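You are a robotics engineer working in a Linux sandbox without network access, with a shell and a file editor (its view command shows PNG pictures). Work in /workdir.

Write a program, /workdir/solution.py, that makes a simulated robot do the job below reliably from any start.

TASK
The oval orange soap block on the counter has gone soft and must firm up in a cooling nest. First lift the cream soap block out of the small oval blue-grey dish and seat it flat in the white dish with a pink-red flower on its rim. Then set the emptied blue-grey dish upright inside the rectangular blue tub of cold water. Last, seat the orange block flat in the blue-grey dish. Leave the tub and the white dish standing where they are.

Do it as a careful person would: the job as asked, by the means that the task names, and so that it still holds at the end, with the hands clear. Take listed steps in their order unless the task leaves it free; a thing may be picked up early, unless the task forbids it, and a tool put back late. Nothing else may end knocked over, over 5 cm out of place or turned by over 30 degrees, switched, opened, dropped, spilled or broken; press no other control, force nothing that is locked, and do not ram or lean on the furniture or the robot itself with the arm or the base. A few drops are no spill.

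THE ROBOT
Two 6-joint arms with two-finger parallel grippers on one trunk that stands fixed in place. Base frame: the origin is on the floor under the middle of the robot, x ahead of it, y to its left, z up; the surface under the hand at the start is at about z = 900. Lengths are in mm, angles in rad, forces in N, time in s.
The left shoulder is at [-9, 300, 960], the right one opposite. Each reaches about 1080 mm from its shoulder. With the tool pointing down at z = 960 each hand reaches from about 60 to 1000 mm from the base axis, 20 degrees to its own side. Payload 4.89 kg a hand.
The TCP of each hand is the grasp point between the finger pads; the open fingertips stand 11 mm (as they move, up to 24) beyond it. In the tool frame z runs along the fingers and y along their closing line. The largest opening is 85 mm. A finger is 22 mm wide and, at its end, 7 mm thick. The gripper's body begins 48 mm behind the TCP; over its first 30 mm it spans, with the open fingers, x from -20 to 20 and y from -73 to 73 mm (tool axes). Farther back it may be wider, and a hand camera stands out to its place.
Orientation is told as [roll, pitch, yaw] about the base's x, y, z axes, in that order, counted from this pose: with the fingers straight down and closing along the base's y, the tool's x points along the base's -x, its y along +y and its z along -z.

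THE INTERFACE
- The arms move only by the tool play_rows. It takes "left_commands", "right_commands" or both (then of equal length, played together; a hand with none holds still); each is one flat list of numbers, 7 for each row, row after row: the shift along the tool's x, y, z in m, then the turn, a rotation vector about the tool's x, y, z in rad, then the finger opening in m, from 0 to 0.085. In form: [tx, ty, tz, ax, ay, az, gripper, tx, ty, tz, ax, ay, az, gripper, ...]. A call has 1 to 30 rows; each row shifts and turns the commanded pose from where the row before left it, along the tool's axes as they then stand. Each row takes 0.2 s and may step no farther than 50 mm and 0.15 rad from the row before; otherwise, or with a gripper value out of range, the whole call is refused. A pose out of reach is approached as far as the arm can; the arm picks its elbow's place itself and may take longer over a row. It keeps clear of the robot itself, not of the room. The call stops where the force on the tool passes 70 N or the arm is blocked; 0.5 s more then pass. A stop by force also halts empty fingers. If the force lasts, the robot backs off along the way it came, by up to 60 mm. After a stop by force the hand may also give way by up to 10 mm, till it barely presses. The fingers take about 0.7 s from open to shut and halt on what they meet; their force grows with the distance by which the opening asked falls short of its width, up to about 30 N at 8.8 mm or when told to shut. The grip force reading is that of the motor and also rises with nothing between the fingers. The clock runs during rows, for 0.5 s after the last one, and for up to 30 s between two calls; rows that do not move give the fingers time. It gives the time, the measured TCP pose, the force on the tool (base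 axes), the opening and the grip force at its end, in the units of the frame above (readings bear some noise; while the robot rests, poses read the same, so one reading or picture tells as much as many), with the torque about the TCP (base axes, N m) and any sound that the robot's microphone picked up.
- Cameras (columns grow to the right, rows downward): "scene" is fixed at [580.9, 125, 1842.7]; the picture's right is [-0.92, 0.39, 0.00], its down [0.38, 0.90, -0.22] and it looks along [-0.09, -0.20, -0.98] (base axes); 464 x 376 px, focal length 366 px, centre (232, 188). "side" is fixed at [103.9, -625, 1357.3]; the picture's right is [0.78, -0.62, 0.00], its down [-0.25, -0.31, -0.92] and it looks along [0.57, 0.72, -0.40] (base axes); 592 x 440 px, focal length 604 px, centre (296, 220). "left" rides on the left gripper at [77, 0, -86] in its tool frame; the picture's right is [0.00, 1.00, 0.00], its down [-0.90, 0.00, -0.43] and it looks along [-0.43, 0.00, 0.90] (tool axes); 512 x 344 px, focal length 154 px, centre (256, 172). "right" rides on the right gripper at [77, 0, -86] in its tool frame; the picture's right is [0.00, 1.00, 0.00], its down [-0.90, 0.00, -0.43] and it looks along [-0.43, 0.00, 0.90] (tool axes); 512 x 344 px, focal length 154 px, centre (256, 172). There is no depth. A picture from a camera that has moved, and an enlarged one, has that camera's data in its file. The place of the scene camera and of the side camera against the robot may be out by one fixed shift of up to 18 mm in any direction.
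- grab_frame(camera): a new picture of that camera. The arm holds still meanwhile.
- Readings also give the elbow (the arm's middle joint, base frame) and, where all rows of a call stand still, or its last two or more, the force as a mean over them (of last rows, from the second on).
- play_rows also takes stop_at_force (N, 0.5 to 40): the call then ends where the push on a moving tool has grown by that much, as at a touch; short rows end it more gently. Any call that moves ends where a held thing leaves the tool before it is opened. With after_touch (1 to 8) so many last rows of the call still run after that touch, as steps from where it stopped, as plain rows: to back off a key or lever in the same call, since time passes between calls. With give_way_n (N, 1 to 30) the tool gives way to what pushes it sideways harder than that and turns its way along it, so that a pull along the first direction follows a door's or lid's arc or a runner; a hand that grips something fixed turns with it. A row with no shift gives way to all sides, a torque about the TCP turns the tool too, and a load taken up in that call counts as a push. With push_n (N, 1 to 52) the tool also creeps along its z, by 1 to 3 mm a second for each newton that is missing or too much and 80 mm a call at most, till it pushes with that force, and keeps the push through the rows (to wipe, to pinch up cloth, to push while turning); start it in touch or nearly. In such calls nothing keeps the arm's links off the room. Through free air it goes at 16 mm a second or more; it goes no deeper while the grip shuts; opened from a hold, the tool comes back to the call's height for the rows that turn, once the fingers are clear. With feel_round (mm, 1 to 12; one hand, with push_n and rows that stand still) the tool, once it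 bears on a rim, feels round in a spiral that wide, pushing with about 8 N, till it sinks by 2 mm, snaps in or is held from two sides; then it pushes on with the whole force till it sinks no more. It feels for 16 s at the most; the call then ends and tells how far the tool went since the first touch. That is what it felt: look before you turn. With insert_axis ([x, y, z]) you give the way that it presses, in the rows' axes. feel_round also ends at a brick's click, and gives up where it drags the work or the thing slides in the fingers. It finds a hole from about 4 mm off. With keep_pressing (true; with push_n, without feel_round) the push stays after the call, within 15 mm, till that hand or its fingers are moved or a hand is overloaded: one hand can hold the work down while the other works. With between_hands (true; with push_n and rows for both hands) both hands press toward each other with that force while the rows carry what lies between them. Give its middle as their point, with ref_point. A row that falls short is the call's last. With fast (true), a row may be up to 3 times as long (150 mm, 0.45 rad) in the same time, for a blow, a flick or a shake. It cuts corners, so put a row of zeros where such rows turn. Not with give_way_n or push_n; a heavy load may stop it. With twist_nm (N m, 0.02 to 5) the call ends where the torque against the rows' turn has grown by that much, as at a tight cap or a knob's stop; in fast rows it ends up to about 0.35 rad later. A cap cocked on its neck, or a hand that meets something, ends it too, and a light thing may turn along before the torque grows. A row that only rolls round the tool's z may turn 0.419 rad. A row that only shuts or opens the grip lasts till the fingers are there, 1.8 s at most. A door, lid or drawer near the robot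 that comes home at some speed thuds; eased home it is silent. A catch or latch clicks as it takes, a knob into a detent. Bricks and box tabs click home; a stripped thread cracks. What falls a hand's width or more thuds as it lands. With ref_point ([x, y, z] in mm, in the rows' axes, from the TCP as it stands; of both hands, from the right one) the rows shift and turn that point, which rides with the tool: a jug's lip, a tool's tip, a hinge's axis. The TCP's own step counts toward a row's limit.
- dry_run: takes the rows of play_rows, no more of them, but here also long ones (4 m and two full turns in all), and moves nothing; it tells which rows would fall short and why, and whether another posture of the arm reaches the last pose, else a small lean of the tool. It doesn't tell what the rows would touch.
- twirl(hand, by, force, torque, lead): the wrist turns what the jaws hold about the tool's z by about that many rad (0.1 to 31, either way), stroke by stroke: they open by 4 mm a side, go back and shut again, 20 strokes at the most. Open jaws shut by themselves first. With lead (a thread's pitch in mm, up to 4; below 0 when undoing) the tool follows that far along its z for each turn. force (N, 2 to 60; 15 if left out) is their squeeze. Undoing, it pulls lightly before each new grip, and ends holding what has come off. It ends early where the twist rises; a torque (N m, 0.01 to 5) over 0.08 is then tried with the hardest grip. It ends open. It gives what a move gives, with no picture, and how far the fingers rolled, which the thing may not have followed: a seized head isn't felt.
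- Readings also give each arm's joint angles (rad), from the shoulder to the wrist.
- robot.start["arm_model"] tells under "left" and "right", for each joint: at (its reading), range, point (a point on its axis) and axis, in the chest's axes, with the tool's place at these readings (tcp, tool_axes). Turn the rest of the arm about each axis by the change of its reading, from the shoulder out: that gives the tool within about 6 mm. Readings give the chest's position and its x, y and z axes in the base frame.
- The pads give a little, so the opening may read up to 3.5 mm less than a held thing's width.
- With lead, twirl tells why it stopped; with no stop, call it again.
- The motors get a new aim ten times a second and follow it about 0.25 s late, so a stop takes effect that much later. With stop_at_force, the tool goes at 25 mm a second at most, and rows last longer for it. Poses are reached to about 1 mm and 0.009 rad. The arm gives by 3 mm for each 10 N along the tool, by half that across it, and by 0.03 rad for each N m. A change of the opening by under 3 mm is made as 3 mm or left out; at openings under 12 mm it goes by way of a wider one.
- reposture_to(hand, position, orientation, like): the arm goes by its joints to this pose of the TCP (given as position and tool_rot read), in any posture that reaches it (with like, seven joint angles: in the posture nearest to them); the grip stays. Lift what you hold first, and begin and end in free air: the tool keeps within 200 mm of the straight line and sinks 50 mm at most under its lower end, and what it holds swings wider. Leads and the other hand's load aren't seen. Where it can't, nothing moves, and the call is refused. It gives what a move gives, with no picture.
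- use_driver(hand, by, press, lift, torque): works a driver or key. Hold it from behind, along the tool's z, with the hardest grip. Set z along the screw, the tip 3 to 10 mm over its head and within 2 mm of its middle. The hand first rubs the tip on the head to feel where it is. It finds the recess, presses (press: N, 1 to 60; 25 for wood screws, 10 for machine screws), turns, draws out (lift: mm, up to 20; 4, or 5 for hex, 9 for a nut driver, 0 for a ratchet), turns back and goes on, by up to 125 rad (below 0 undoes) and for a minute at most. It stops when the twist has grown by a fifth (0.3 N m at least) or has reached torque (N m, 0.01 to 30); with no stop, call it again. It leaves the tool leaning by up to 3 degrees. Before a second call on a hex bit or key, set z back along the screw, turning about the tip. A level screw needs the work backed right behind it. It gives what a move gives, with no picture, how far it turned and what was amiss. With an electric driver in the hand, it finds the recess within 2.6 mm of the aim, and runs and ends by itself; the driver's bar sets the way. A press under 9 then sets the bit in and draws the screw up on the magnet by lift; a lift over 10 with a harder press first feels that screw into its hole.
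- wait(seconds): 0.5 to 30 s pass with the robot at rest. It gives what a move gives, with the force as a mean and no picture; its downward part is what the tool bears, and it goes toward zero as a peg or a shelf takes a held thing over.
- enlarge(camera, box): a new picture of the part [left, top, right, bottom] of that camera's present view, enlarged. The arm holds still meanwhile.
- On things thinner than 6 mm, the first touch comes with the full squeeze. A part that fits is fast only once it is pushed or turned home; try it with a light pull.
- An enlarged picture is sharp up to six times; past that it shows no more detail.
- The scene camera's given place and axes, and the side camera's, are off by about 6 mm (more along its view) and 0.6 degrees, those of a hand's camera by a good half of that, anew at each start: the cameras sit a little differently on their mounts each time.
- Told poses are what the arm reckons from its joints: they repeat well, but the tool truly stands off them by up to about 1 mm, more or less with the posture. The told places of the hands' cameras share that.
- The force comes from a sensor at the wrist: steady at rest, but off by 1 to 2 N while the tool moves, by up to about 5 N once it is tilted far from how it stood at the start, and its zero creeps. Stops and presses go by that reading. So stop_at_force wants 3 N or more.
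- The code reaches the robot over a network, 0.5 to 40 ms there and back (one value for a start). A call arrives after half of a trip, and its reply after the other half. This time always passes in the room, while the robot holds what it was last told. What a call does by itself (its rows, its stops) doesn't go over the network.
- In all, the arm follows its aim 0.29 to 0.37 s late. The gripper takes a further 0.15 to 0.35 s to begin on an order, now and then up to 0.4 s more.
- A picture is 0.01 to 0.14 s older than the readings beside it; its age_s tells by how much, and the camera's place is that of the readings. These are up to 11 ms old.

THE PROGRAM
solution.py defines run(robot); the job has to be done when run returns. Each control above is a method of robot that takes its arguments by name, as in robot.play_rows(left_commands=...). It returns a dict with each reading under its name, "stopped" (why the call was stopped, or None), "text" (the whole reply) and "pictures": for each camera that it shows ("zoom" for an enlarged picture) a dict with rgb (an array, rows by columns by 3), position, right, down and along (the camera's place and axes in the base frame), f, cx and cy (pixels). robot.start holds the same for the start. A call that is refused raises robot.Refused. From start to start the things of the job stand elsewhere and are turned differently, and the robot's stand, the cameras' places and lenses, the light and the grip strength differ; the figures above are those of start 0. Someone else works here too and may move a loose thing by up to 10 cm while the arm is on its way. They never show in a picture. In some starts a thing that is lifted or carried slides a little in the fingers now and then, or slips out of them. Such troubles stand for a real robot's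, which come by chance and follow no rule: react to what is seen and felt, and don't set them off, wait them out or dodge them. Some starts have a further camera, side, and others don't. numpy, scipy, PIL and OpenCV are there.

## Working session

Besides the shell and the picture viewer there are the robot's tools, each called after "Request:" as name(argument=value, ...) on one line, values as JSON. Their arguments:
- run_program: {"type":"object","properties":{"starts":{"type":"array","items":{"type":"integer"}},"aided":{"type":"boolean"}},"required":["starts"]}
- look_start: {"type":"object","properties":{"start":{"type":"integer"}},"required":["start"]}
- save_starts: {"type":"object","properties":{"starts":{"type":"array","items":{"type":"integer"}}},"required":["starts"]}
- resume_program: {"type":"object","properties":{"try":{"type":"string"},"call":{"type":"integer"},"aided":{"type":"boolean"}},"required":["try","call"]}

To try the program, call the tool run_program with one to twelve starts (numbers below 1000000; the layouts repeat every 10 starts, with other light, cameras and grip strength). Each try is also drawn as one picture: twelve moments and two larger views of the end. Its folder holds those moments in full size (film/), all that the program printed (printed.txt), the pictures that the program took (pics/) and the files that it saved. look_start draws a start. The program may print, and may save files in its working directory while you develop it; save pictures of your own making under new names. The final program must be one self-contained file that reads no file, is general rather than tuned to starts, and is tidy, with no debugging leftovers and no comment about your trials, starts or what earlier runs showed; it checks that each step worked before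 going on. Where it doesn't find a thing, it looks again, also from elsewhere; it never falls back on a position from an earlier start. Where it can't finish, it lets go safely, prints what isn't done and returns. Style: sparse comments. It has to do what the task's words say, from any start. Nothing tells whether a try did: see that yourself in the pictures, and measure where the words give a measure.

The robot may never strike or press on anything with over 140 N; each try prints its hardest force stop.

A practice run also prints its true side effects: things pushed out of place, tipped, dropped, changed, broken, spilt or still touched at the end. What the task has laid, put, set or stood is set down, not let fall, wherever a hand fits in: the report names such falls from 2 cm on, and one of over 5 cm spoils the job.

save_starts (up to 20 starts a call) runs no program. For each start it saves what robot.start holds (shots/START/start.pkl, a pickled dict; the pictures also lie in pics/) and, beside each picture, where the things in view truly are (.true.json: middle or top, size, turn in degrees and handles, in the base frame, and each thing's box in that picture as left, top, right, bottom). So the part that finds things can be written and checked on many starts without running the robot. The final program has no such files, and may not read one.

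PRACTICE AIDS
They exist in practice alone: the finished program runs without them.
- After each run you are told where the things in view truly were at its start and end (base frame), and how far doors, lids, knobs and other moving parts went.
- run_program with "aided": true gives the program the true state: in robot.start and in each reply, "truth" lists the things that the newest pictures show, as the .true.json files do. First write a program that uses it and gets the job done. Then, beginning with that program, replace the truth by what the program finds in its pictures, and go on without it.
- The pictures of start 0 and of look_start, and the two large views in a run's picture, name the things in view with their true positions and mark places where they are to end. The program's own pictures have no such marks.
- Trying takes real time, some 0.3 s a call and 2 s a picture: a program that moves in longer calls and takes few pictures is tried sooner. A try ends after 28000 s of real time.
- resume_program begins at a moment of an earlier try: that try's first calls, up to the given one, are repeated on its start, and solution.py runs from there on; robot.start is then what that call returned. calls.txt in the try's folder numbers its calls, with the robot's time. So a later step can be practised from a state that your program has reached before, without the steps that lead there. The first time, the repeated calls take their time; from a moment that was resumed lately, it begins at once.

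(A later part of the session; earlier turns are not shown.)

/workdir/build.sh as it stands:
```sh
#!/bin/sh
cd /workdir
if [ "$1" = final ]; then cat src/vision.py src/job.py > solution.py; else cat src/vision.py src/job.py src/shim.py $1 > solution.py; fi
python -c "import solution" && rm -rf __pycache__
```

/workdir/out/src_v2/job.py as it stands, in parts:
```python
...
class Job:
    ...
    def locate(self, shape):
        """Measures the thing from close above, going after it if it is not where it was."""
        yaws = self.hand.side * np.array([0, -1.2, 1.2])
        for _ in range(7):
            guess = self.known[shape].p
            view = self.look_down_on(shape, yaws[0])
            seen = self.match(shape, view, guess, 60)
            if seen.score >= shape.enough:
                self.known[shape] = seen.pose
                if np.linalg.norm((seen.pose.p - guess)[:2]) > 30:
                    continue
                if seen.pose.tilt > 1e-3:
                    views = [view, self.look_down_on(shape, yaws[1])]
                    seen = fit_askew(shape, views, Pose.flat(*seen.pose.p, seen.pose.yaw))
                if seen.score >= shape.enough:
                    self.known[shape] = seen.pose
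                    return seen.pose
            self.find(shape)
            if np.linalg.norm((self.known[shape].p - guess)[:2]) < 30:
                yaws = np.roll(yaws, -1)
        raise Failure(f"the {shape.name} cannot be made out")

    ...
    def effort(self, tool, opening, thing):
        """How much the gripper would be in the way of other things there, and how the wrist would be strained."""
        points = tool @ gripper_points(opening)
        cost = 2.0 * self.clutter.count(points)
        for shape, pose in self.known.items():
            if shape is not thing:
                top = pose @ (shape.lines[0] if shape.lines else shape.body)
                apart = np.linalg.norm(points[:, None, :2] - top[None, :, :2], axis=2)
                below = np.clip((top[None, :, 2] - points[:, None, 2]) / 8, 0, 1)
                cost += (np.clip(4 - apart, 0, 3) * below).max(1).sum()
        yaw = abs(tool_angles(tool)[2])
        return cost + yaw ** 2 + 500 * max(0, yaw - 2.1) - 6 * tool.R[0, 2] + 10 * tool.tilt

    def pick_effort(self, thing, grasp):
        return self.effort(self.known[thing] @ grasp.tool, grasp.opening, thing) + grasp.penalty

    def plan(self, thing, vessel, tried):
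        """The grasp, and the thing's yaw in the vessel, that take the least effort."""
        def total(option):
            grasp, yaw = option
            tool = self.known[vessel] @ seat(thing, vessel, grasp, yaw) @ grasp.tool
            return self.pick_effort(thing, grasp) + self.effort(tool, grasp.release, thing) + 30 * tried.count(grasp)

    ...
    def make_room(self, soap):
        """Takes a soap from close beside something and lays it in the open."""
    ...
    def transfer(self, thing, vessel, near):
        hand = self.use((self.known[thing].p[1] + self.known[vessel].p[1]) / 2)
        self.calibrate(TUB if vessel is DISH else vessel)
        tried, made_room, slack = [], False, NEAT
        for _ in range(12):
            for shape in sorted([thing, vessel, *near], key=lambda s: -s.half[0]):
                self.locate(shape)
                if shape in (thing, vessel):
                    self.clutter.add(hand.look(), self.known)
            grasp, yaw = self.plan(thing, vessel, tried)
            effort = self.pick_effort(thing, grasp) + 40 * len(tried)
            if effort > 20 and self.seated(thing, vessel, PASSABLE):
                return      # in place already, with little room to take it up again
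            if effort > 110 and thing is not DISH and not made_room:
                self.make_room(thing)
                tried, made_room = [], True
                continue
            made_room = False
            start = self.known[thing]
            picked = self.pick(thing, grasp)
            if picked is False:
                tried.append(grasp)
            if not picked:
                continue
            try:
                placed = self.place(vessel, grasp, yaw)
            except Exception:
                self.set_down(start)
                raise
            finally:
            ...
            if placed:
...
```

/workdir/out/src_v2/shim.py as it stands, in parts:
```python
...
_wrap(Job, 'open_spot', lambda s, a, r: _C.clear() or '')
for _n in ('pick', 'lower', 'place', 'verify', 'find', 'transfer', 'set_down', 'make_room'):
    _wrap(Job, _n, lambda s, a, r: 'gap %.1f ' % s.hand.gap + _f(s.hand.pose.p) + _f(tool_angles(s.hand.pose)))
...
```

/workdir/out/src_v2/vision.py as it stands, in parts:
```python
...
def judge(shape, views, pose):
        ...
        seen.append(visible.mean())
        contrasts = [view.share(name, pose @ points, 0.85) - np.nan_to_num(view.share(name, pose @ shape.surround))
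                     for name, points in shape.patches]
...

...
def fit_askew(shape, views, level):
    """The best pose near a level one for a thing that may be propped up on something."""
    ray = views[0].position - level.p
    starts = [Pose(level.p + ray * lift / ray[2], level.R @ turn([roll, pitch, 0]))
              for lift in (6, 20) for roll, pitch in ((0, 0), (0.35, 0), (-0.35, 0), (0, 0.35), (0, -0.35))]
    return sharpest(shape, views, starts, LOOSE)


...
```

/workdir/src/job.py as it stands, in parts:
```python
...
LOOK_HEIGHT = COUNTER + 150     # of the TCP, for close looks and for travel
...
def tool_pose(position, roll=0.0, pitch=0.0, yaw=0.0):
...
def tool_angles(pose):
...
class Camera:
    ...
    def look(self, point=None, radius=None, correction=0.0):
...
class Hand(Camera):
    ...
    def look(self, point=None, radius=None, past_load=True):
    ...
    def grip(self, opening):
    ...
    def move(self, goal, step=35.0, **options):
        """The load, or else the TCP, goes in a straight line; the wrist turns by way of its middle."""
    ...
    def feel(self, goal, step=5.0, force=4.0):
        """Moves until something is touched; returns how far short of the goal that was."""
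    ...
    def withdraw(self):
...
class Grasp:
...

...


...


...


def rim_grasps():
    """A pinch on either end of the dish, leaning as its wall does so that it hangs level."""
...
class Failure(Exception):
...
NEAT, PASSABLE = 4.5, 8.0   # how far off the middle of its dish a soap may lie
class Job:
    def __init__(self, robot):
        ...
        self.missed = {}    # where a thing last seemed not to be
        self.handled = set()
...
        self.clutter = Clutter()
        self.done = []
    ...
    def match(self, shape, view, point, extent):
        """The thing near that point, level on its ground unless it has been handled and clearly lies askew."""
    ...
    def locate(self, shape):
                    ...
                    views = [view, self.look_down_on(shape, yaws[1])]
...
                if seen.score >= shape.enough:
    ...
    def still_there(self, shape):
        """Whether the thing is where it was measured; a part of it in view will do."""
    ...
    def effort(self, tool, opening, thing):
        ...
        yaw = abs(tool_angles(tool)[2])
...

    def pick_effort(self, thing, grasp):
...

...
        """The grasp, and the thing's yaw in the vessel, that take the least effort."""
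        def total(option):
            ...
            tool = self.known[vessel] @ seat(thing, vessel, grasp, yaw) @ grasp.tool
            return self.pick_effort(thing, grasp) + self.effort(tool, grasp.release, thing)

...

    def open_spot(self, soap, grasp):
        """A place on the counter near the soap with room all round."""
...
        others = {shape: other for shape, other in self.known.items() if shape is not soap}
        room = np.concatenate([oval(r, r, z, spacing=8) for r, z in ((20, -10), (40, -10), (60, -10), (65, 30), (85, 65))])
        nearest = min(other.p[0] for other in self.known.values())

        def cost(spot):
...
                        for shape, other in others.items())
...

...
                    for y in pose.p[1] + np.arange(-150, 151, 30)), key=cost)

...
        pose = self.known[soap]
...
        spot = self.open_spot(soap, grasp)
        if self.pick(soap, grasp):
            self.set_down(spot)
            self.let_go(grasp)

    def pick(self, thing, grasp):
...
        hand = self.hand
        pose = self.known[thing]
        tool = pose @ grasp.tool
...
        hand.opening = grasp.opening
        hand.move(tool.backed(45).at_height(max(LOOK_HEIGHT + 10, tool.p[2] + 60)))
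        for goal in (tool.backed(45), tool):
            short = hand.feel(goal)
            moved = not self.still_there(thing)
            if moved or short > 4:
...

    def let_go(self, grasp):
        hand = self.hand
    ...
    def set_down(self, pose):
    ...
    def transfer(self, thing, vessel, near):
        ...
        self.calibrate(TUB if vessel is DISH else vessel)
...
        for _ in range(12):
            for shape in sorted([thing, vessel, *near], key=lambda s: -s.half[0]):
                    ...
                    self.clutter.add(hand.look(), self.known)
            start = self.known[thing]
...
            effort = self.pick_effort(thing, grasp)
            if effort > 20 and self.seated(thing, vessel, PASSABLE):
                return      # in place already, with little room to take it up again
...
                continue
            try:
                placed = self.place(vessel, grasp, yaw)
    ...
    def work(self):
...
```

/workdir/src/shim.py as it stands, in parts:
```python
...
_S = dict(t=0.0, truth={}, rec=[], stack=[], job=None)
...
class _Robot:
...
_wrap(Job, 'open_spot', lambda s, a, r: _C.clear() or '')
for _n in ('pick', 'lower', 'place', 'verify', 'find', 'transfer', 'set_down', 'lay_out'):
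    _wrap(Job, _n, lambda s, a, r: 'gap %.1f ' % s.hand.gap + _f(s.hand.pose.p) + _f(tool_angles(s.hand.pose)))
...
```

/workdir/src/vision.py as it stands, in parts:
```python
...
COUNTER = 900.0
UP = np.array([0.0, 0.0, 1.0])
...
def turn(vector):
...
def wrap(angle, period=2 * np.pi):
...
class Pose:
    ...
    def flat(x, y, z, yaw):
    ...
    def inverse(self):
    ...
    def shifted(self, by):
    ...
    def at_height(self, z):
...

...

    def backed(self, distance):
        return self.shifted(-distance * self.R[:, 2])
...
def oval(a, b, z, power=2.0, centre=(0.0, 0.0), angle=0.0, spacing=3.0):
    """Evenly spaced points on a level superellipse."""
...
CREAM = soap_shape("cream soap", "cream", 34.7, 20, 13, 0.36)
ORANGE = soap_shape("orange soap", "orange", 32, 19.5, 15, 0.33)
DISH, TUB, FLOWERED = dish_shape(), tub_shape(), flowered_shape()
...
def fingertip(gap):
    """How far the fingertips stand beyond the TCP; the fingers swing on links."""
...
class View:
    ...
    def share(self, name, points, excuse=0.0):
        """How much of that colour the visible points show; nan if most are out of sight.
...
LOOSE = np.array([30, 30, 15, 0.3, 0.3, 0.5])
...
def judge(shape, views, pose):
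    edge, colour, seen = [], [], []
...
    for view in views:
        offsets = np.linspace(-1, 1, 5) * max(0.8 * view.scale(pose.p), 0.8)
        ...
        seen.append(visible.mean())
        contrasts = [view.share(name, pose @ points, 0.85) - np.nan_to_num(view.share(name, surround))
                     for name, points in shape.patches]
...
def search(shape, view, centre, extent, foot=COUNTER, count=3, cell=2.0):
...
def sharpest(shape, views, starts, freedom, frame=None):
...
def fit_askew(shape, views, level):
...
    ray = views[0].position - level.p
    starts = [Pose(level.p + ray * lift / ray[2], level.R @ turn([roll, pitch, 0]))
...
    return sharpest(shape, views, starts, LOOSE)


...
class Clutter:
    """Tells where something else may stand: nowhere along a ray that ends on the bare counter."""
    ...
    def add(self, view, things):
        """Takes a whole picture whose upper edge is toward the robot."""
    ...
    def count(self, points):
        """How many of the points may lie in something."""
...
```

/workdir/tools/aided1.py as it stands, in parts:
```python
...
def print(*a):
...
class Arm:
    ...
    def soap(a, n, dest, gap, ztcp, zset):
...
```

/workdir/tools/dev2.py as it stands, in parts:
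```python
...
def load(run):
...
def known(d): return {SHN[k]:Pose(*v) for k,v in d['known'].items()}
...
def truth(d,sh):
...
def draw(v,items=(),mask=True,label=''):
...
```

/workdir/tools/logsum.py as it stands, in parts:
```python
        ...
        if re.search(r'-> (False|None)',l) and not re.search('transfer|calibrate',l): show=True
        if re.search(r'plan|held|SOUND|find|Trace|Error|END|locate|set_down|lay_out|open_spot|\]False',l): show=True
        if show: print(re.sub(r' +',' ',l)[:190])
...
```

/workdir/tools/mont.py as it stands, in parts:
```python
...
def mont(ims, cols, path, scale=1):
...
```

```bash
cd /workdir && diff -rq src out/src_v2; python - <<'E'
def sub(path, old, new):
    s=open(path).read(); assert s.count(old)==1,(path,old[:50],s.count(old)); open(path,'w').write(s.replace(old,new))
V='src/vision.py'; J='src/job.py'
sub(V,'''    def backed(self, distance):''','''    def levelled(self):
        return Pose.flat(*self.p, self.yaw)

    def backed(self, distance):''')
sub(V,'''    edge, colour, seen = [], [], []
    for view in views:''','''    edge, colour, seen = [], [], []
    surround = (pose if shape.lines else pose.levelled()) @ shape.surround
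    for view in views:''')
sub(V,'''np.nan_to_num(view.share(name, pose @ shape.surround))''','''np.nan_to_num(view.share(name, surround))''')
sub(V,'''    """The best pose near a level one for a thing that may be propped up on something."""
    ray = views[0].position - level.p
    starts = [Pose(level.p + ray * lift / ray[2], level.R @ turn([roll, pitch, 0]))
              for lift in (6, 20) for roll, pitch in ((0, 0), (0.35, 0), (-0.35, 0), (0, 0.35), (0, -0.35))]
    return sharpest(shape, views, starts, LOOSE)
''','''    """The best pose near a level one for a thing that may be propped up on something or lie on its side."""
    tilts = [(0, 0), (0.35, 0), (-0.35, 0), (0, 0.35), (0, -0.35)]
    if not shape.lines:
        tilts += [(1.05, 0), (-1.05, 0), (np.pi / 2, 0)]
    ray = views[0].position - level.p
    starts = [Pose(level.p + ray * lift / ray[2], level.R @ turn([roll, pitch, 0]))
              for lift in (6, 20) for roll, pitch in tilts]
    return sharpest(shape, views, starts, LOOSE)
''')
sub(J,'''seen = fit_askew(shape, views, Pose.flat(*seen.pose.p, seen.pose.yaw))''','''seen = fit_askew(shape, views, seen.pose.levelled())''')
s=open(J).read()
a=s.index('def skew_grasps'); b=s.index('def rim_grasps')
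s=s[:a]+'''def leans(tool):
    """The tool leaning about its closing line; less so away from the robot, where tall things stand."""
    yaw = tool_angles(tool)[2]
    poses = [tool_pose(tool.p, pitch=pitch, yaw=yaw) for pitch in (-0.5, -0.3, 0.3, 0.5)]
    return [pose for pose in poses if pose.R[0, 2] > -0.35]


def skew_grasps(soap, pose):
    """Leaning pinches from every side, to get a soap out of a tight spot or off its side."""
    thickness = 2 * soap.rest
    for yaw in pose.yaw + np.arange(24) * np.pi / 12:
        for middle in leans(tool_pose(pose.p, yaw=yaw)):
            tool = middle.backed(fingertip(thickness) + 7 - soap.rest)
            width = np.ptp(pose @ soap.body @ tool.R[:, 1])
            yield Grasp(pose.inverse() @ tool, width + 8, thickness - 7, width + 8)


def flattest(pose, grasp):
    """How a thing in that grasp comes closest to lying flat as the tool leans."""
    return min((tool @ grasp.tool.inverse() for tool in leans(pose @ grasp.tool)), key=lambda laid: laid.tilt)


'''+s[b:]
open(J,'w').write(s)
sub(J,'''        self.handled = set()
''','''        self.handled = set()
        self.blocked = []   # tool poses at which a grasp has failed
''')
sub(J,'''        return cost + yaw ** 2 + 500 * max(0, yaw - 2.1) - 6 * tool.R[0, 2] + 10 * tool.tilt
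''','''        cost += yaw ** 2 + 500 * max(0, yaw - 2.1)
        return cost - 6 * tool.R[0, 2] + 10 * tool.tilt + 150 * max(0, tool.tilt - 0.6)
''')
sub(J,'''        return self.effort(self.known[thing] @ grasp.tool, grasp.opening, thing) + grasp.penalty

    def plan(self, thing, vessel, tried):''','''        tool = self.known[thing] @ grasp.tool
        failures = sum(np.linalg.norm(tool.p - other.p) < 6 and abs(tool.R[:, 1] @ other.R[:, 1]) > 0.98
                       for other in self.blocked)
        return self.effort(tool, grasp.opening, thing) + grasp.penalty + 120 * failures

    def plan(self, thing, vessel):''')
sub(J,''' + self.effort(tool, grasp.release, thing) + 30 * tried.count(grasp)''',''' + self.effort(tool, grasp.release, thing)''')
s=open(J).read()
a=s.index('    def open_spot'); b=s.index('    def let_go')
s=s[:a]+'''    def open_spot(self, soap, grasp):
        """A place on the counter near the soap with room all round."""
        pose = flattest(self.known[soap], grasp)
        others = {shape: other for shape, other in self.known.items() if shape is not soap}
        room = np.concatenate([oval(r, r, z, spacing=8) for r, z in ((20, -10), (40, -10), (60, -10), (65, 30), (85, 65))])
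        nearest = min(other.p[0] for other in self.known.values())

        def cost(spot):
            taken = any(np.all(np.abs(other.inverse() @ spot.p)[:2] < np.array(shape.half) + 55)
                        for shape, other in others.items())
            return (1000 * taken + 2 * self.clutter.count(spot.p + room) + np.linalg.norm(spot.p - pose.p) / 20
                    + self.effort(spot @ grasp.tool, grasp.release, soap))

        return min((Pose(np.array([x, y, COUNTER + soap.rest]), pose.R) for x in np.arange(nearest, pose.p[0] + 90, 30)
                    for y in pose.p[1] + np.arange(-150, 151, 30)), key=cost)

    def lay_out(self, soap):
        """Takes a soap from close beside something, or off its side, and lays it flat in the open."""
        pose = self.known[soap]
        grasp = min(skew_grasps(soap, pose),
                    key=lambda option: self.pick_effort(soap, option) + 200 * max(flattest(pose, option).tilt, 0.3))
        spot = self.open_spot(soap, grasp)
        if self.pick(soap, grasp):
            self.set_down(spot)
            self.let_go(grasp)

    def pick(self, thing, grasp):
        """True with the thing in the fingers; False if it has moved or the grasp didn't work."""
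        hand = self.hand
        pose = self.known[thing]
        tool = pose @ grasp.tool
        if tool.tilt > 1.0:
            raise Failure(f"the {thing.name} lies too steeply to be taken")
        hand.opening = grasp.opening
        hand.move(tool.backed(45).at_height(max(LOOK_HEIGHT + 10, tool.p[2] + 60)))
        for goal in (tool.backed(45), tool):
            short = hand.feel(goal)
            moved = not self.still_there(thing)
            if moved or short > 4:
                if not moved:
                    self.blocked.append(tool)
                if goal is tool:
                    hand.withdraw()
                return False
        self.handled.add(thing)
        hand.load = thing, hand.pose.inverse() @ pose
        hand.grip(grasp.squeeze)
        if hand.holding and hand.gap < grasp.release - 1:
            return True
        self.blocked.append(tool)
        self.let_go(grasp)
        return False

'''+s[b:]
open(J,'w').write(s)
sub(J,'''        tried, made_room, slack = [], False, NEAT
''','''        laid_out, slack = False, NEAT
''')
sub(J,'''            grasp, yaw = self.plan(thing, vessel, tried)
            effort = self.pick_effort(thing, grasp) + 40 * len(tried)
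''','''            start = self.known[thing]
            grasp, yaw = self.plan(thing, vessel)
            effort = self.pick_effort(thing, grasp)
''')
sub(J,'''            if effort > 110 and thing is not DISH and not made_room:
                self.make_room(thing)
                tried, made_room = [], True
                continue
            made_room = False
            start = self.known[thing]
            picked = self.pick(thing, grasp)
            if picked is False:
                tried.append(grasp)
            if not picked:
                continue
''','''            laid_out = thing is not DISH and (start.tilt > 0.7 or (effort > 110 and not laid_out))
            if laid_out:
                self.lay_out(thing)
            if laid_out or not self.pick(thing, grasp):
                continue
''')
sub('src/shim.py',"'set_down', 'make_room')","'set_down', 'lay_out')")
sub('tools/logsum.py',"set_down|room|open_spot","set_down|lay_out|open_spot")
E
cat > tools/w3.py <<'E'
import sys; sys.path.insert(0,'/workdir/tools')
from dev2 import *
for run,sh,pairs in (('016_start41',ORANGE,[(70,71),(99,100),(107,108)]),('016_start45',CREAM,[(26,27),(56,57),(61,62)])):
    R=load(run)
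    for i,k in pairs:
        d=R[k]; vs=[view(R[i]),view(d)]; tp=truth(d,sh)
        j=Job.__new__(Job); j.known=known(d); j.handled={sh}; j.blocked=[]; j.clutter=Clutter()
        t=time.process_time(); one=j.match(sh,vs[0],tp.p,40); t1=time.process_time()-t
        two=fit_askew(sh,vs,one.pose.levelled())
        j.known[sh]=pose=two.pose
        t=time.process_time()
        g=min(skew_grasps(sh,pose),key=lambda o:j.pick_effort(sh,o)+200*max(flattest(pose,o).tilt,0.3)); spot=j.open_spot(sh,g)
        print(run[4:],i,'one t%d s%.2f'%(np.degrees(one.pose.tilt),one.score),'two t%d s%.2f'%(np.degrees(pose.tilt),two.score),(pose.p-tp.p).round(1),'n',(pose.R[:,2]*np.sign(pose.R[2,2])).round(2),'| pick',tool_angles(pose@g.tool).round(2),'open %.0f eff %.0f'%(g.opening,j.pick_effort(sh,g)),'put',tool_angles(spot@g.tool).round(2),'t%d'%np.degrees(spot.tilt),spot.p.round(),'cpu %.1f %.1f'%(t1,time.process_time()-t))
E
python tools/w3.py
```

```text
start41 70 one t77 s0.71 two t84 s0.70 [ 0.6 -0.8  1.6] n [0.03 0.99 0.1 ] | pick [-0.    0.5   1.53] open 72 eff 7 put [-0.   -0.5   1.53] t26 [511. -17. 915.] cpu 0.2 2.5
start41 99 one t85 s0.77 two t84 s0.74 [ 1.5 -0.9 -1. ] n [-0.12  0.99  0.09] | pick [-0.   -0.5  -1.45] open 72 eff 7 put [ 0.    0.5  -1.45] t27 [450. -20. 915.] cpu 0.2 2.0
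start41 107 one t85 s0.77 two t85 s0.74 [ 1.6 -0.9 -0.5] n [-0.12  0.99  0.08] | pick [-0.   -0.5  -1.45] open 72 eff 7 put [ 0.    0.5  -1.45] t27 [450. -20. 915.] cpu 0.2 2.0
start45 26 one t61 s0.48 two t61 s0.48 [-0.  -0.7  2.3] n [0.84 0.26 0.48] | pick [0.   0.3  0.32] open 77 eff 5 put [ 0.   -0.5   0.32] t15 [590.  63. 913.] cpu 0.2 2.8
start45 56 one t62 s0.47 two t61 s0.50 [ 0.2 -0.3  2.4] n [ 0.45 -0.75  0.47] | pick [-0.    0.3  -1.03] open 77 eff 5 put [ 0.   -0.5  -1.03] t15 [620. 113. 913.] cpu 0.2 2.7
start45 61 one t62 s0.47 two t61 s0.50 [ 0.  -0.1  2.3] n [ 0.45 -0.75  0.47] | pick [ 0.    0.3  -1.02] open 77 eff 5 put [ 0.   -0.5  -1.02] t15 [620. 113. 913.] cpu 0.2 2.7
```

```bash
cd /workdir && ./build.sh src/stage_drop.py && cat > tools/brief.py <<'E'
import sys,re,glob
for pat in sys.argv[1:]:
  for f in sorted(glob.glob(f'/workdir/runs/{pat}*/log.txt')):
    print('==',f.split('/')[-2])
    for l in open(f):
        l=re.sub(r' +',' ',l.rstrip())
        if re.search(r'SOUND|find|Trace|Error|END|locate|lay_out|\]False|(pick|place|verify|still_there|spot|lower) .*-> False',l) or re.search(r'pick \(.*skew',l): print(l[:150])
E
```

```text
(no output)
```

Request:
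run_program(starts=[41,45], aided=true)

```text
start 41: the program ran to its end; ended at 276 s after 213 calls; force stops 0; side effects: none; picture: runs/018_start41/film.png
truly, at the start (base frame, mm): milk soap bar middle [530.0, 120.0, 929.0], turned 178.0 degrees; flower dish top [451.0, 261.0, 906.0], turned -29.0 degrees; soap dish middle [530.0, 120.0, 914.0], turned 90.0 degrees; tablet tub top [511.0, -135.0, 904.0], turned -175.0 degrees; honey soap bar middle [590.0, -262.0, 915.0], turned 128.0 degrees; grey dish top [530.0, 120.0, 916.0], turned 90.0 degrees; laundry tablet tub middle [511.0, -135.0, 925.0], turned -175.0 degrees; flowered soap dish middle [451.0, 261.0, 912.0], turned -29.0 degrees; clothes peg jaw middle [467.0, -348.0, 905.0], turned to -0.0 degrees (shut 0.0, open 11.0); clothes peg middle [472.0, -352.0, 905.0], turned -130.0 degrees; heated roller middle [629.0, -360.0, 929.0], turned -90.0 degrees; make-up sponge middle [519.0, 420.0, 914.0]; heated roller middle [752.0, -229.0, 973.0], turned -90.0 degrees; heated roller middle [752.0, -283.0, 973.0], turned -90.0 degrees; roller heater lid middle [778.0, -310.0, 1007.0], turned to -0.0 degrees (shut 0.0, open 100.0); clothes peg middle [502.0, -449.0, 905.0], turned -70.0 degrees
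truly, at the end (base frame, mm): milk soap bar middle [452.0, 280.0, 919.0], turned -127.0 degrees; flower dish top [447.0, 258.0, 906.0], turned -25.0 degrees; soap dish middle [530.0, 120.0, 914.0], turned 90.0 degrees; tablet tub top [511.0, -135.0, 904.0], turned -175.0 degrees; honey soap bar middle [590.0, -262.0, 915.0], turned 128.0 degrees; grey dish top [530.0, 120.0, 916.0], turned 90.0 degrees; clothes peg jaw middle [467.0, -348.0, 905.0], turned to -0.0 degrees (shut 0.0, open 11.0); clothes peg middle [472.0, -352.0, 905.0], turned -130.0 degrees; make-up sponge middle [519.0, 420.0, 914.0]; clothes peg jaw middle [496.0, -451.0, 905.0], turned to -0.0 degrees (shut 0.0, open 11.0); clothes peg middle [502.0, -449.0, 905.0], turned -70.0 degrees; flowered soap dish middle [447.0, 258.0, 912.0], turned -25.0 degrees; heated roller middle [629.0, -360.0, 929.0], turned -90.0 degrees; face powder compact lid middle [599.0, 540.0, 915.0], turned to -0.0 degrees (shut 0.0, open 150.0); face powder compact middle [599.0, 540.0, 905.0], turned -78.0 degrees; laundry tablet tub middle [511.0, -135.0, 925.0], turned -175.0 degrees
truly, parts that move: clothes peg jaw turns from 0 (shut) to 11 (open) degrees: -0 at the start, -0 to -0 on the way, -0 at the end; roller heater lid turns from 0 (shut) to 100 (open) degrees: -0 at the start, -0 to -0 on the way, -0 at the end; make-up mirror head turns from -35 (shut) to 35 (open) degrees: 0 at the start, 0 to 0 on the way, 0 at the end; clothes peg jaw turns from 0 (shut) to 11 (open) degrees: -0 at the start, -0 to -0 on the way, -0 at the end; clothes peg jaw turns from 0 (shut) to 11 (open) degrees: -0 at the start, -0 to -0 on the way, -0 at the end; roller heater switch turns from -7 (shut) to 7 (open) degrees: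 -7 at the start, -7 to -7 on the way, -7 at the end; face powder compact lid turns from 0 (shut) to 150 (open) degrees: -0 at the start, -0 to -0 on the way, -0 at the end; make-up mirror switch turns from -7 (shut) to 7 (open) degrees: -7 at the start, -7 to -7 on the way, -7 at the end
Stopped: the cream soap could not be seated in the flowered dish
NOT done: cream soap into the flowered dish
NOT done: blue-grey dish into the blue tub
NOT done: orange soap into the blue-grey dish

start 45: the program ran to its end; ended at 272 s after 211 calls; force stops 0; side effects: none; picture: runs/018_start45/film.png
truly, at the start (base frame, mm): milk soap bar middle [480.0, 20.0, 929.0], turned 178.0 degrees; flower dish top [563.0, 210.0, 906.0], turned -61.0 degrees; soap dish middle [480.0, 20.0, 914.0], turned 90.0 degrees; tablet tub top [438.0, -140.0, 904.0], turned -87.0 degrees; honey soap bar middle [505.0, -403.0, 915.0], turned -105.0 degrees; grey dish top [480.0, 20.0, 916.0], turned 90.0 degrees; laundry tablet tub middle [438.0, -140.0, 925.0], turned -87.0 degrees; heated roller middle [702.0, -329.0, 973.0], turned -90.0 degrees; heated roller middle [702.0, -383.0, 973.0], turned -90.0 degrees; roller heater lid middle [728.0, -410.0, 1007.0], turned to -0.0 degrees (shut 0.0, open 100.0); straightener top arm middle [673.0, -90.0, 945.0], turned to 9.0 degrees (shut 0.0, open 9.0); make-up mirror head middle [769.0, 210.0, 1150.0], turned to 0.0 degrees (shut -35.0, open 35.0); heated roller middle [756.0, -329.0, 973.0], turned -90.0 degrees; heated roller middle [579.0, -460.0, 929.0], turned -90.0 degrees; flowered soap dish middle [563.0, 210.0, 912.0], turned -61.0 degrees; heated roller middle [702.0, -437.0, 973.0], turned -90.0 degrees
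truly, at the end (base frame, mm): milk soap bar middle [559.0, 193.0, 919.0], turned 159.0 degrees; flower dish top [564.0, 204.0, 906.0], turned -59.0 degrees; soap dish middle [480.0, 20.0, 914.0], turned 90.0 degrees; tablet tub top [438.0, -140.0, 904.0], turned -87.0 degrees; honey soap bar middle [505.0, -403.0, 915.0], turned -105.0 degrees; grey dish top [480.0, 20.0, 916.0], turned 90.0 degrees; make-up sponge middle [469.0, 320.0, 914.0]; clothes peg jaw middle [417.0, -448.0, 905.0], turned to -0.0 degrees (shut 0.0, open 11.0); clothes peg middle [422.0, -452.0, 905.0], turned -130.0 degrees; face powder compact lid middle [549.0, 440.0, 915.0], turned to -0.0 degrees (shut 0.0, open 150.0); heated roller middle [579.0, -460.0, 929.0], turned -90.0 degrees; face powder compact middle [549.0, 440.0, 905.0], turned -78.0 degrees; mask spatula middle [448.0, 520.0, 902.0], turned -85.0 degrees; clothes peg middle [452.0, -549.0, 905.0], turned -70.0 degrees; clothes peg jaw middle [446.0, -551.0, 905.0], turned to -0.0 degrees (shut 0.0, open 11.0); mixing cup middle [469.0, 590.0, 935.0], turned -90.0 degrees
truly, parts that move: roller heater lid turns from 0 (shut) to 100 (open) degrees: -0 at the start, -0 to -0 on the way, -0 at the end; straightener top arm turns from 0 (shut) to 9 (open) degrees: 9 at the start, 9 to 9 on the way, 9 at the end; make-up mirror head turns from -35 (shut) to 35 (open) degrees: 0 at the start, 0 to 0 on the way, 0 at the end; make-up mirror switch turns from -7 (shut) to 7 (open) degrees: -7 at the start, -7 to -7 on the way, -7 at the end; face powder compact lid turns from 0 (shut) to 150 (open) degrees: -0 at the start, -0 to -0 on the way, -0 at the end; clothes peg jaw turns from 0 (shut) to 11 (open) degrees: -0 at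 the start, -0 to -0 on the way, -0 at the end; clothes peg jaw turns from 0 (shut) to 11 (open) degrees: -0 at the start, -0 to -0 on the way, -0 at the end; clothes peg jaw turns from 0 (shut) to 11 (open) degrees: -0 at the start, -0 to -0 on the way, -0 at the end
Stopped: the cream soap could not be seated in the flowered dish
NOT done: cream soap into the flowered dish
NOT done: blue-grey dish into the blue tub
NOT done: orange soap into the blue-grey dish
```

```bash
cd /workdir && python tools/brief.py 018
```

```text
== 018_start41
 44.0 SOUND staged drop cream soap 32
 44.0 #19 place (flowered G0) -> False gap 33.6 [ 467.5 233.9 1013.8][ 0. -0. 1.1]
 65.6 #27 pick (cream G3) -> False gap 77.1 [440.1 274.2 977.2][-0. -0. -0.6]
 84.2 #34 pick (cream G0) -> False gap 48.4 [440.1 276.1 990.2][-0. 0. 1.1]
 105.0 #41 pick (cream Gskew) -> True gap 50.8 [436.1 279.9 947.2][ 0. -0.3 -0.5]
 109.4 #41 lay_out (cream) -> None gap 78.0 [ 423.5 285.2 1014.5][ 0. -0.3 -0.5]
 128.0 #48 pick (cream G0) -> False gap 48.0 [455.6 275.8 985.9][0. 0. 0.9]
 146.6 #55 pick (cream G3) -> False gap 78.0 [454.4 276.6 981.9][-0. -0. -0.7]
 168.2 #62 pick (cream Gskew) -> False gap 48.0 [443.8 261.8 983.4][ 0. -0.3 0.9]
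 168.2 #62 lay_out (cream) -> None gap 48.0 [443.8 261.8 983.4][ 0. -0.3 0.9]
 187.5 #69 pick (cream G0) -> False gap 48.4 [455.7 276.8 986.5][0. 0. 0.9]
 209.3 #76 pick (cream Gskew) -> False gap 53.2 [446.9 259.7 984.3][ 0. -0.3 1.2]
 209.3 #76 lay_out (cream) -> None gap 53.2 [446.9 259.7 984.3][ 0. -0.3 1.2]
 228.7 #83 pick (cream G3) -> False gap 78.4 [452.9 279.2 981.8][ 0. 0. -0.7]
 251.4 #90 pick (cream Gskew) -> False gap 61.2 [450.7 259.8 983. ][ 0. -0.3 1.4]
 251.4 #90 lay_out (cream) -> None gap 61.2 [450.7 259.8 983. ][ 0. -0.3 1.4]
 271.7 #97 pick (cream G0) -> False gap 48.4 [452.7 279.9 983.1][0. 0. 0.9]
 276.1 END cpu 28
== 018_start45
 43.5 SOUND staged drop cream soap 27
 43.5 #19 place (flowered G0) -> False gap 33.3 [ 551.3 184.7 1012.4][-0. -0. 0.5]
 62.1 #26 pick (cream G2) -> False gap 48.3 [555.8 202.9 988.9][ 0. 0. -0.3]
 81.4 #33 pick (cream G3) -> False gap 77.2 [556.1 203.1 982.1][-0. -0. 1.3]
 102.8 #40 pick (cream Gskew) -> False gap 53.0 [533.6 203.9 989.5][-0. -0.3 -0. ]
 102.8 #40 lay_out (cream) -> None gap 53.0 [533.6 203.9 989.5][-0. -0.3 -0. ]
 119.6 #47 pick (cream G2) -> False gap 48.3 [555.6 202.7 989.3][ 0. 0. -0.3]
 139.9 #54 pick (cream Gskew) -> False gap 48.3 [536.1 207.8 986.5][ 0. -0.3 -0.3]
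 139.9 #54 lay_out (cream) -> None gap 48.3 [536.1 207.8 986.5][ 0. -0.3 -0.3]
 159.0 #61 pick (cream G3) -> False gap 77.2 [556.3 201.4 982.1][-0. 0. 1.3]
 180.6 #68 pick (cream Gskew) -> False gap 61.2 [535.1 195. 987.4][ 0. -0.3 0.3]
 180.6 #68 lay_out (cream) -> None gap 61.2 [535.1 195. 987.4][ 0. -0.3 0.3]
 198.2 #75 pick (cream G2) -> False gap 48.3 [555.3 201.4 989.1][-0. -0. -0.2]
 219.1 #82 pick (cream Gskew) -> False gap 53.0 [537.5 209.5 984.9][ 0. -0.3 -0.5]
 219.1 #82 lay_out (cream) -> None gap 53.0 [537.5 209.5 984.9][ 0. -0.3 -0.5]
 238.7 #89 pick (cream G3) -> False gap 77.2 [555.6 199.4 981.8][-0. 0. 1.3]
 262.7 #96 pick (cream Gskew) -> True gap 58.1 [555. 206.1 941.9][ 0. -0.3 -1.3]
 266.9 #96 lay_out (cream) -> None gap 74.5 [ 550.7 217.8 1010.9][-0. -0.3 -1.3]
 271.9 END cpu 33
```

```bash
cd /workdir && for r in 41 45; do echo == $r; grep -E "STOP|plan|match \(cream|match \(flow|set_down|check_load" runs/018_start$r/log.txt | sed -n '8,34p' | sed 's/  */ /g; s/the push on the tool[^l]*//' | cut -c1-150; done; python - <<'E'
import sys; sys.path.insert(0,'/workdir/tools')
from dev2 import *
ims=[]
for run,ids in (('018_start41',(24,27,34,41)),('018_start45',(23,26,33,40))):
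    R=load(run)
    for i in ids:
        d=R[i]; k=known(d)
        ims.append(cv2.resize(draw(view(d),[(CREAM,k[CREAM],(255,0,0)),(FLOWERED,k[FLOWERED],(0,255,0))],mask=False,label=run[-2:]+' #%d'%i),(400,320)))
mont(ims,4,'/workdir/out/m.png',1.0)
E
```

```text
== 41
 36.0 #19 check_load () -> True gap 39.6 [529.2 120.0 997.2 y-2.7 t0.1]ERR [-0.8 1. 0.2] y-0.7 tt0
 44.0 #19 check_load () -> False gap 33.6 [467.1 233.7 998.3 y60.2 t0.3]ERR [-62.9 114.7 1.3] y62.2 tt0
 49.4 #20 match (flowered) -> [449.9 261.3 900.0 y60.5 t0.0] s0.43 e0.55 c0.79 v1.00 ERR [-1.1 0.3 0. ] y-0.5 tt0
 53.0 #23 match (cream) -> [441.5 274.1 919.0 y56.8 t0.0] s0.38 e0.60 c0.64 v1.00 ERR [0.5 0.1 0. ] y-1.2 tt180
 54.4 #24 match (cream) -> [440.8 274.0 919.0 y56.8 t0.0] s0.48 e0.63 c0.77 v1.00 ERR [-0.2 0. 0. ] y-1.2 tt180
 54.4 #25 plan (cream flowered) -> (G3 0.0) pick [43, 240, 96, 2] put [3, 22, 271, 0, 22, 3, 0, 271]
 63.8 STOP stopped in row 10 (left hand): the force left [440.8, 273.9, 931.6] [-0.2, 0.3, -0.7]
 68.8 #28 match (flowered) -> [450.9 263.5 900.0 y64.4 t0.0] s0.44 e0.55 c0.79 v1.00 ERR [-1.1 0.5 0. ] y0.4 tt0
 72.8 #31 match (cream) -> [440.9 275.9 919.0 y60.9 t0.0] s0.48 e0.63 c0.76 v1.00 ERR [-0.1 0.9 0. ] y-1.1 tt180
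 72.8 #32 plan (cream flowered) -> (G0 0.0) pick [44, 276, 69, 3] put [1, 26, 305, 0, 26, 1, 0, 305]
 82.3 STOP stopped in row 9 (left hand): the force left [441.2, 275.9, 944.8] [0.3, 0.1, 2.4]
 87.9 #35 match (flowered) -> [451.1 263.3 900.0 y64.4 t0.0] s0.45 e0.56 c0.80 v1.00 ERR [-0.9 0.3 0. ] y0.4 tt0
 92.0 #38 match (cream) -> [440.9 275.6 919.0 y60.9 t0.0] s0.48 e0.62 c0.77 v1.00 ERR [-0.1 0.6 0. ] y-1.1 tt180
 92.0 #39 plan (cream flowered) -> (G3 0.0) pick [45, 276, 72, 3] put [1, 24, 305, 0, 24, 1, 0, 305]
 103.6 STOP stopped in row 9 (left hand): the force left [435.8, 278.8, 939.9] [0.0, -0.4, 1.8]
 106.1 STOP stopped in row 3 (left hand): the held t left [435.6, 278.8, 971.7] [-0.3, 0.0, -0.4]
 106.1 #41 set_down () -> None gap 18.8 [435.6 278.8 971.7][ 0. -0.3 -0.5]
 112.6 #42 match (flowered) -> [448.8 253.7 900.0 y64.3 t0.0] s0.42 e0.54 c0.79 v1.00 ERR [-0.2 0.7 0. ] y0.3 tt0
 116.6 #45 match (cream) -> [455.7 275.6 919.0 y52.1 t0.0] s0.41 e0.64 c0.63 v1.00 ERR [-0.3 0.6 0. ] y-0.9 tt180
 116.6 #46 plan (cream flowered) -> (G0 0.0) pick [12, 232, 102, 37] put [1, 20, 304, 0, 20, 1, 0, 304]
 126.2 STOP stopped in row 10 (left hand): the force left [455.7, 275.5, 940.4] [-0.7, 0.3, -0.8]
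 131.6 #49 match (flowered) -> [448.2 254.7 900.0 y64.4 t0.0] s0.43 e0.54 c0.79 v1.00 ERR [-0.8 0.7 0. ] y0.4 tt0
 135.4 #52 match (cream) -> [455.2 276.2 919.0 y52.2 t0.0] s0.39 e0.66 c0.59 v1.00 ERR [0.2 0.2 0. ] y-0.8 tt180
 135.4 #53 plan (cream flowered) -> (G3 0.0) pick [11, 232, 105, 36] put [1, 20, 305, 0, 20, 1, 0, 305]
 144.8 STOP stopped in row 10 (left hand): the force left [455.9, 276.8, 937.3] [1.0, 0.4, 1.4]
 150.0 #56 match (flowered) -> [448.2 254.5 900.0 y64.2 t0.0] s0.43 e0.54 c0.79 v1.00 ERR [-0.8 0.5 0. ] y0.2 tt0
 153.8 #59 match (cream) -> [455.5 276.3 919.0 y51.8 t0.0] s0.41 e0.66 c0.61 v1.00 ERR [0.5 0.3 0. ] y-1.2 tt180
== 45
 35.6 #19 check_load () -> True gap 39.1 [480.6 19.5 997.3 y-2.1 t0.0]ERR [-0.4 -1.5 0.3] y-0.1 tt0
 43.5 #19 check_load () -> False gap 33.3 [551.4 184.0 997.5 y29.6 t0.1]ERR [ 70.4 163. 0.5] y31.6 tt0
 47.9 #20 match (flowered) -> [562.3 209.8 900.0 y29.0 t0.0] s0.43 e0.56 c0.77 v1.00 ERR [ 0.3 -0.2 0. ] y-0.0 tt0
 52.0 #23 match (cream) -> [556.5 203.3 919.0 y163.9 t0.0] s0.41 e0.55 c0.74 v1.00 ERR [0.5 0.3 0. ] y-1.1 tt0
 52.0 #24 plan (cream flowered) -> (G2 3.1) pick [395, 27, 0, 25] put [0, 287, 4, 1, 287, 0, 1, 4]
 60.4 STOP stopped in row 10 (left hand): the force left [556.4, 203.2, 943.8] [-0.9, 1.3, 1.6]
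 65.3 #27 match (flowered) -> [562.4 209.7 900.0 y28.9 t0.0] s0.42 e0.55 c0.77 v1.00 ERR [ 0.4 -0.3 0. ] y-0.1 tt0
 69.4 #30 match (cream) -> [556.2 203.1 919.0 y164.0 t0.0] s0.50 e0.63 c0.79 v1.00 ERR [0.2 0.1 0. ] y-1.0 tt0
 69.4 #31 plan (cream flowered) -> (G3 0.0) pick [398, 27, 0, 25] put [0, 287, 4, 1, 287, 0, 1, 4]
 79.6 STOP stopped in row 10 (left hand): the force left [556.5, 202.9, 937.2] [0.0, 0.6, 1.5]
 85.4 #34 match (flowered) -> [562.1 209.8 900.0 y29.0 t0.0] s0.43 e0.56 c0.76 v1.00 ERR [ 0.1 -0.2 0. ] y-0.0 tt0
 89.5 #37 match (cream) -> [555.9 202.9 919.0 y164.0 t0.0] s0.49 e0.63 c0.78 v1.00 ERR [-0.1 -0.1 0. ] y-1.0 tt0
 89.5 #38 plan (cream flowered) -> (G2 3.1) pick [397, 27, 0, 26] put [0, 287, 4, 1, 287, 0, 1, 4]
 101.1 STOP stopped in row 9 (left hand): the force left [547.7, 203.7, 946.6] [-0.8, 0.8, 2.8]
 105.4 #41 match (flowered) -> [562.3 209.7 900.0 y29.2 t0.0] s0.43 e0.56 c0.77 v1.00 ERR [-0.7 -0.3 0. ] y0.2 tt0
 109.5 #44 match (cream) -> [556.4 203.0 919.0 y164.1 t0.0] s0.49 e0.63 c0.78 v1.00 ERR [ 0.4 -0. 0. ] y-0.9 tt0
 109.5 #45 plan (cream flowered) -> (G2 3.1) pick [397, 27, 0, 26] put [0, 285, 4, 1, 285, 0, 1, 4]
 117.9 STOP stopped in row 10 (left hand): the force left [556.3, 202.9, 943.9] [-0.5, 1.3, 0.0]
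 122.2 #48 match (flowered) -> [562.0 209.4 900.0 y29.0 t0.0] s0.43 e0.55 c0.77 v1.00 ERR [-1. -0.6 0. ] y0.0 tt0
 126.3 #51 match (cream) -> [556.2 202.3 919.0 y164.1 t0.0] s0.49 e0.63 c0.78 v1.00 ERR [0.2 0.3 0. ] y-0.9 tt0
 126.3 #52 plan (cream flowered) -> (G3 0.0) pick [397, 27, 0, 25] put [0, 287, 4, 1, 287, 0, 1, 4]
 138.1 STOP stopped in row 10 (left hand): the force left [549.0, 203.9, 942.6] [-0.9, 0.5, 1.6]
 142.9 #55 match (flowered) -> [562.0 208.4 900.0 y29.9 t0.0] s0.44 e0.55 c0.79 v1.00 ERR [-0. -0.6 0. ] y-0.1 tt0
 147.0 #58 match (cream) -> [556.1 201.1 919.0 y165.1 t0.0] s0.49 e0.63 c0.78 v1.00 ERR [0.1 0.1 0. ] y-0.9 tt0
 147.0 #59 plan (cream flowered) -> (G3 0.0) pick [406, 27, 0, 25] put [0, 279, 4, 1, 279, 0, 1, 4]
 157.3 STOP stopped in row 10 (left hand): the force left [556.1, 200.3, 937.2] [-0.9, 0.7, 0.8]
 163.2 #62 match (flowered) -> [561.6 208.2 900.0 y29.8 t0.0] s0.43 e0.55 c0.78 v1.00 ERR [-0.4 -0.8 0. ] y-0.2 tt0
```

View /workdir/out/m.png

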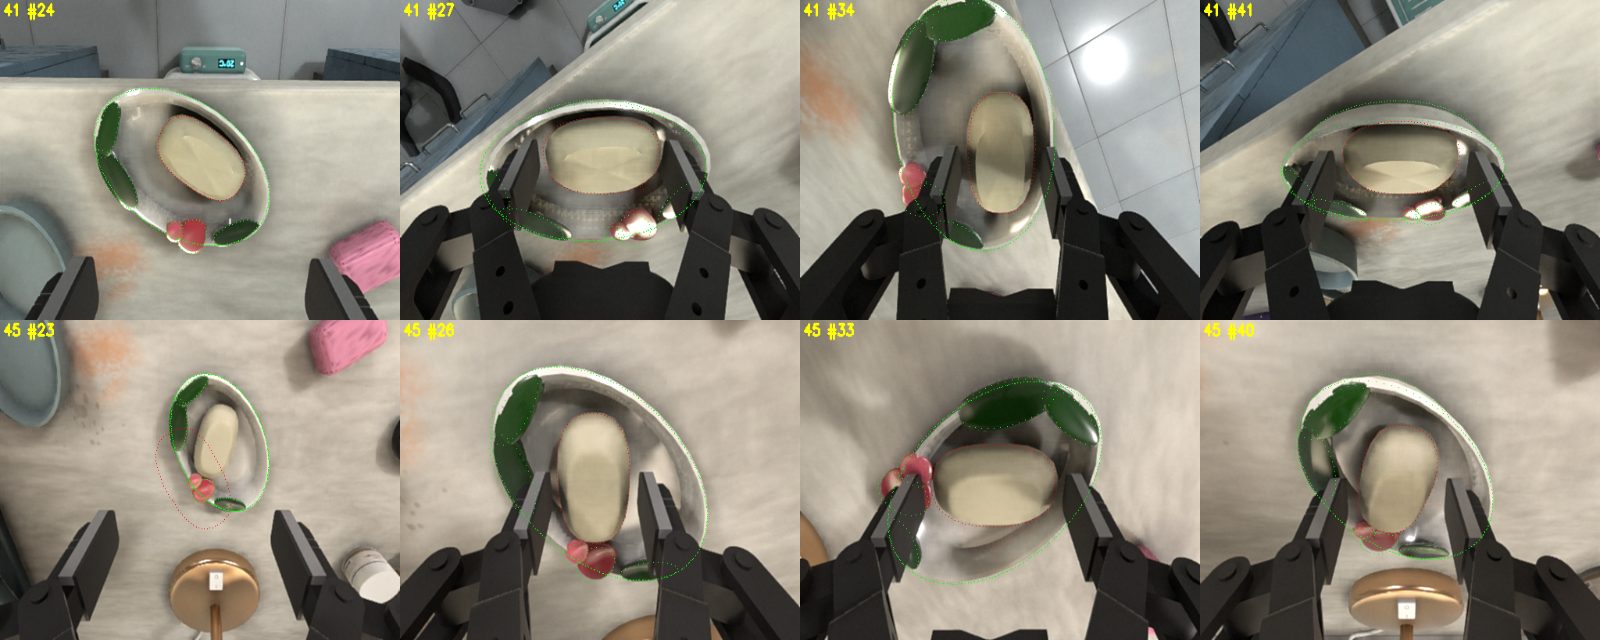

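```bash
cd /workdir && awk '$2>53 && $2<58' runs/018_start41/calls.txt && cat > src/test_shallow.py <<'E'

def run(robot):
    r = _Robot(robot); job = Job(r); hand = job.hands[0]
    def soap():
        hand.look(); t = _S['truth']['milk soap bar']; f = _S['truth']['flower dish']
        return np.array(t['centre'], float), np.radians(t['yaw']), t.get('tilt', 0), np.array(f['top'], float), f['yaw']
    def say(tag): print(tag, 'tcp', hand.pose.p.round(1), 'gap', hand.gap, 'F', hand.reading['left_force'], 'grip', hand.reading['left_grasp_force'], [np.round(x, 1) for x in soap()])
    for tipz, squeeze in ((924.5, 26), (926, 26)):
        c, yaw, _, f, fy = soap()
        tool = tool_pose([c[0], c[1], tipz + fingertip(35)], yaw=wrap(yaw, np.pi))
        hand.opening = 48; hand.move(tool.at_height(1000)); hand.feel(tool); say('down')
        hand.grip(squeeze); say('grip')
        hand.move(hand.pose.shifted(UP * 20), 10.0); say('lift')
        hand.move(hand.pose.shifted(UP * 40), 12.0); say('lift')
        hand.feel(tool.shifted(-UP * 3)); say('down')
        hand.grip(48); hand.withdraw(); say('end')
E
./build.sh src/test_shallow.py
```

```text
49 54.4 s play_rows
50 54.4 s enlarge
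51 54.7 s grab_frame
52 56.7 s play_rows
```

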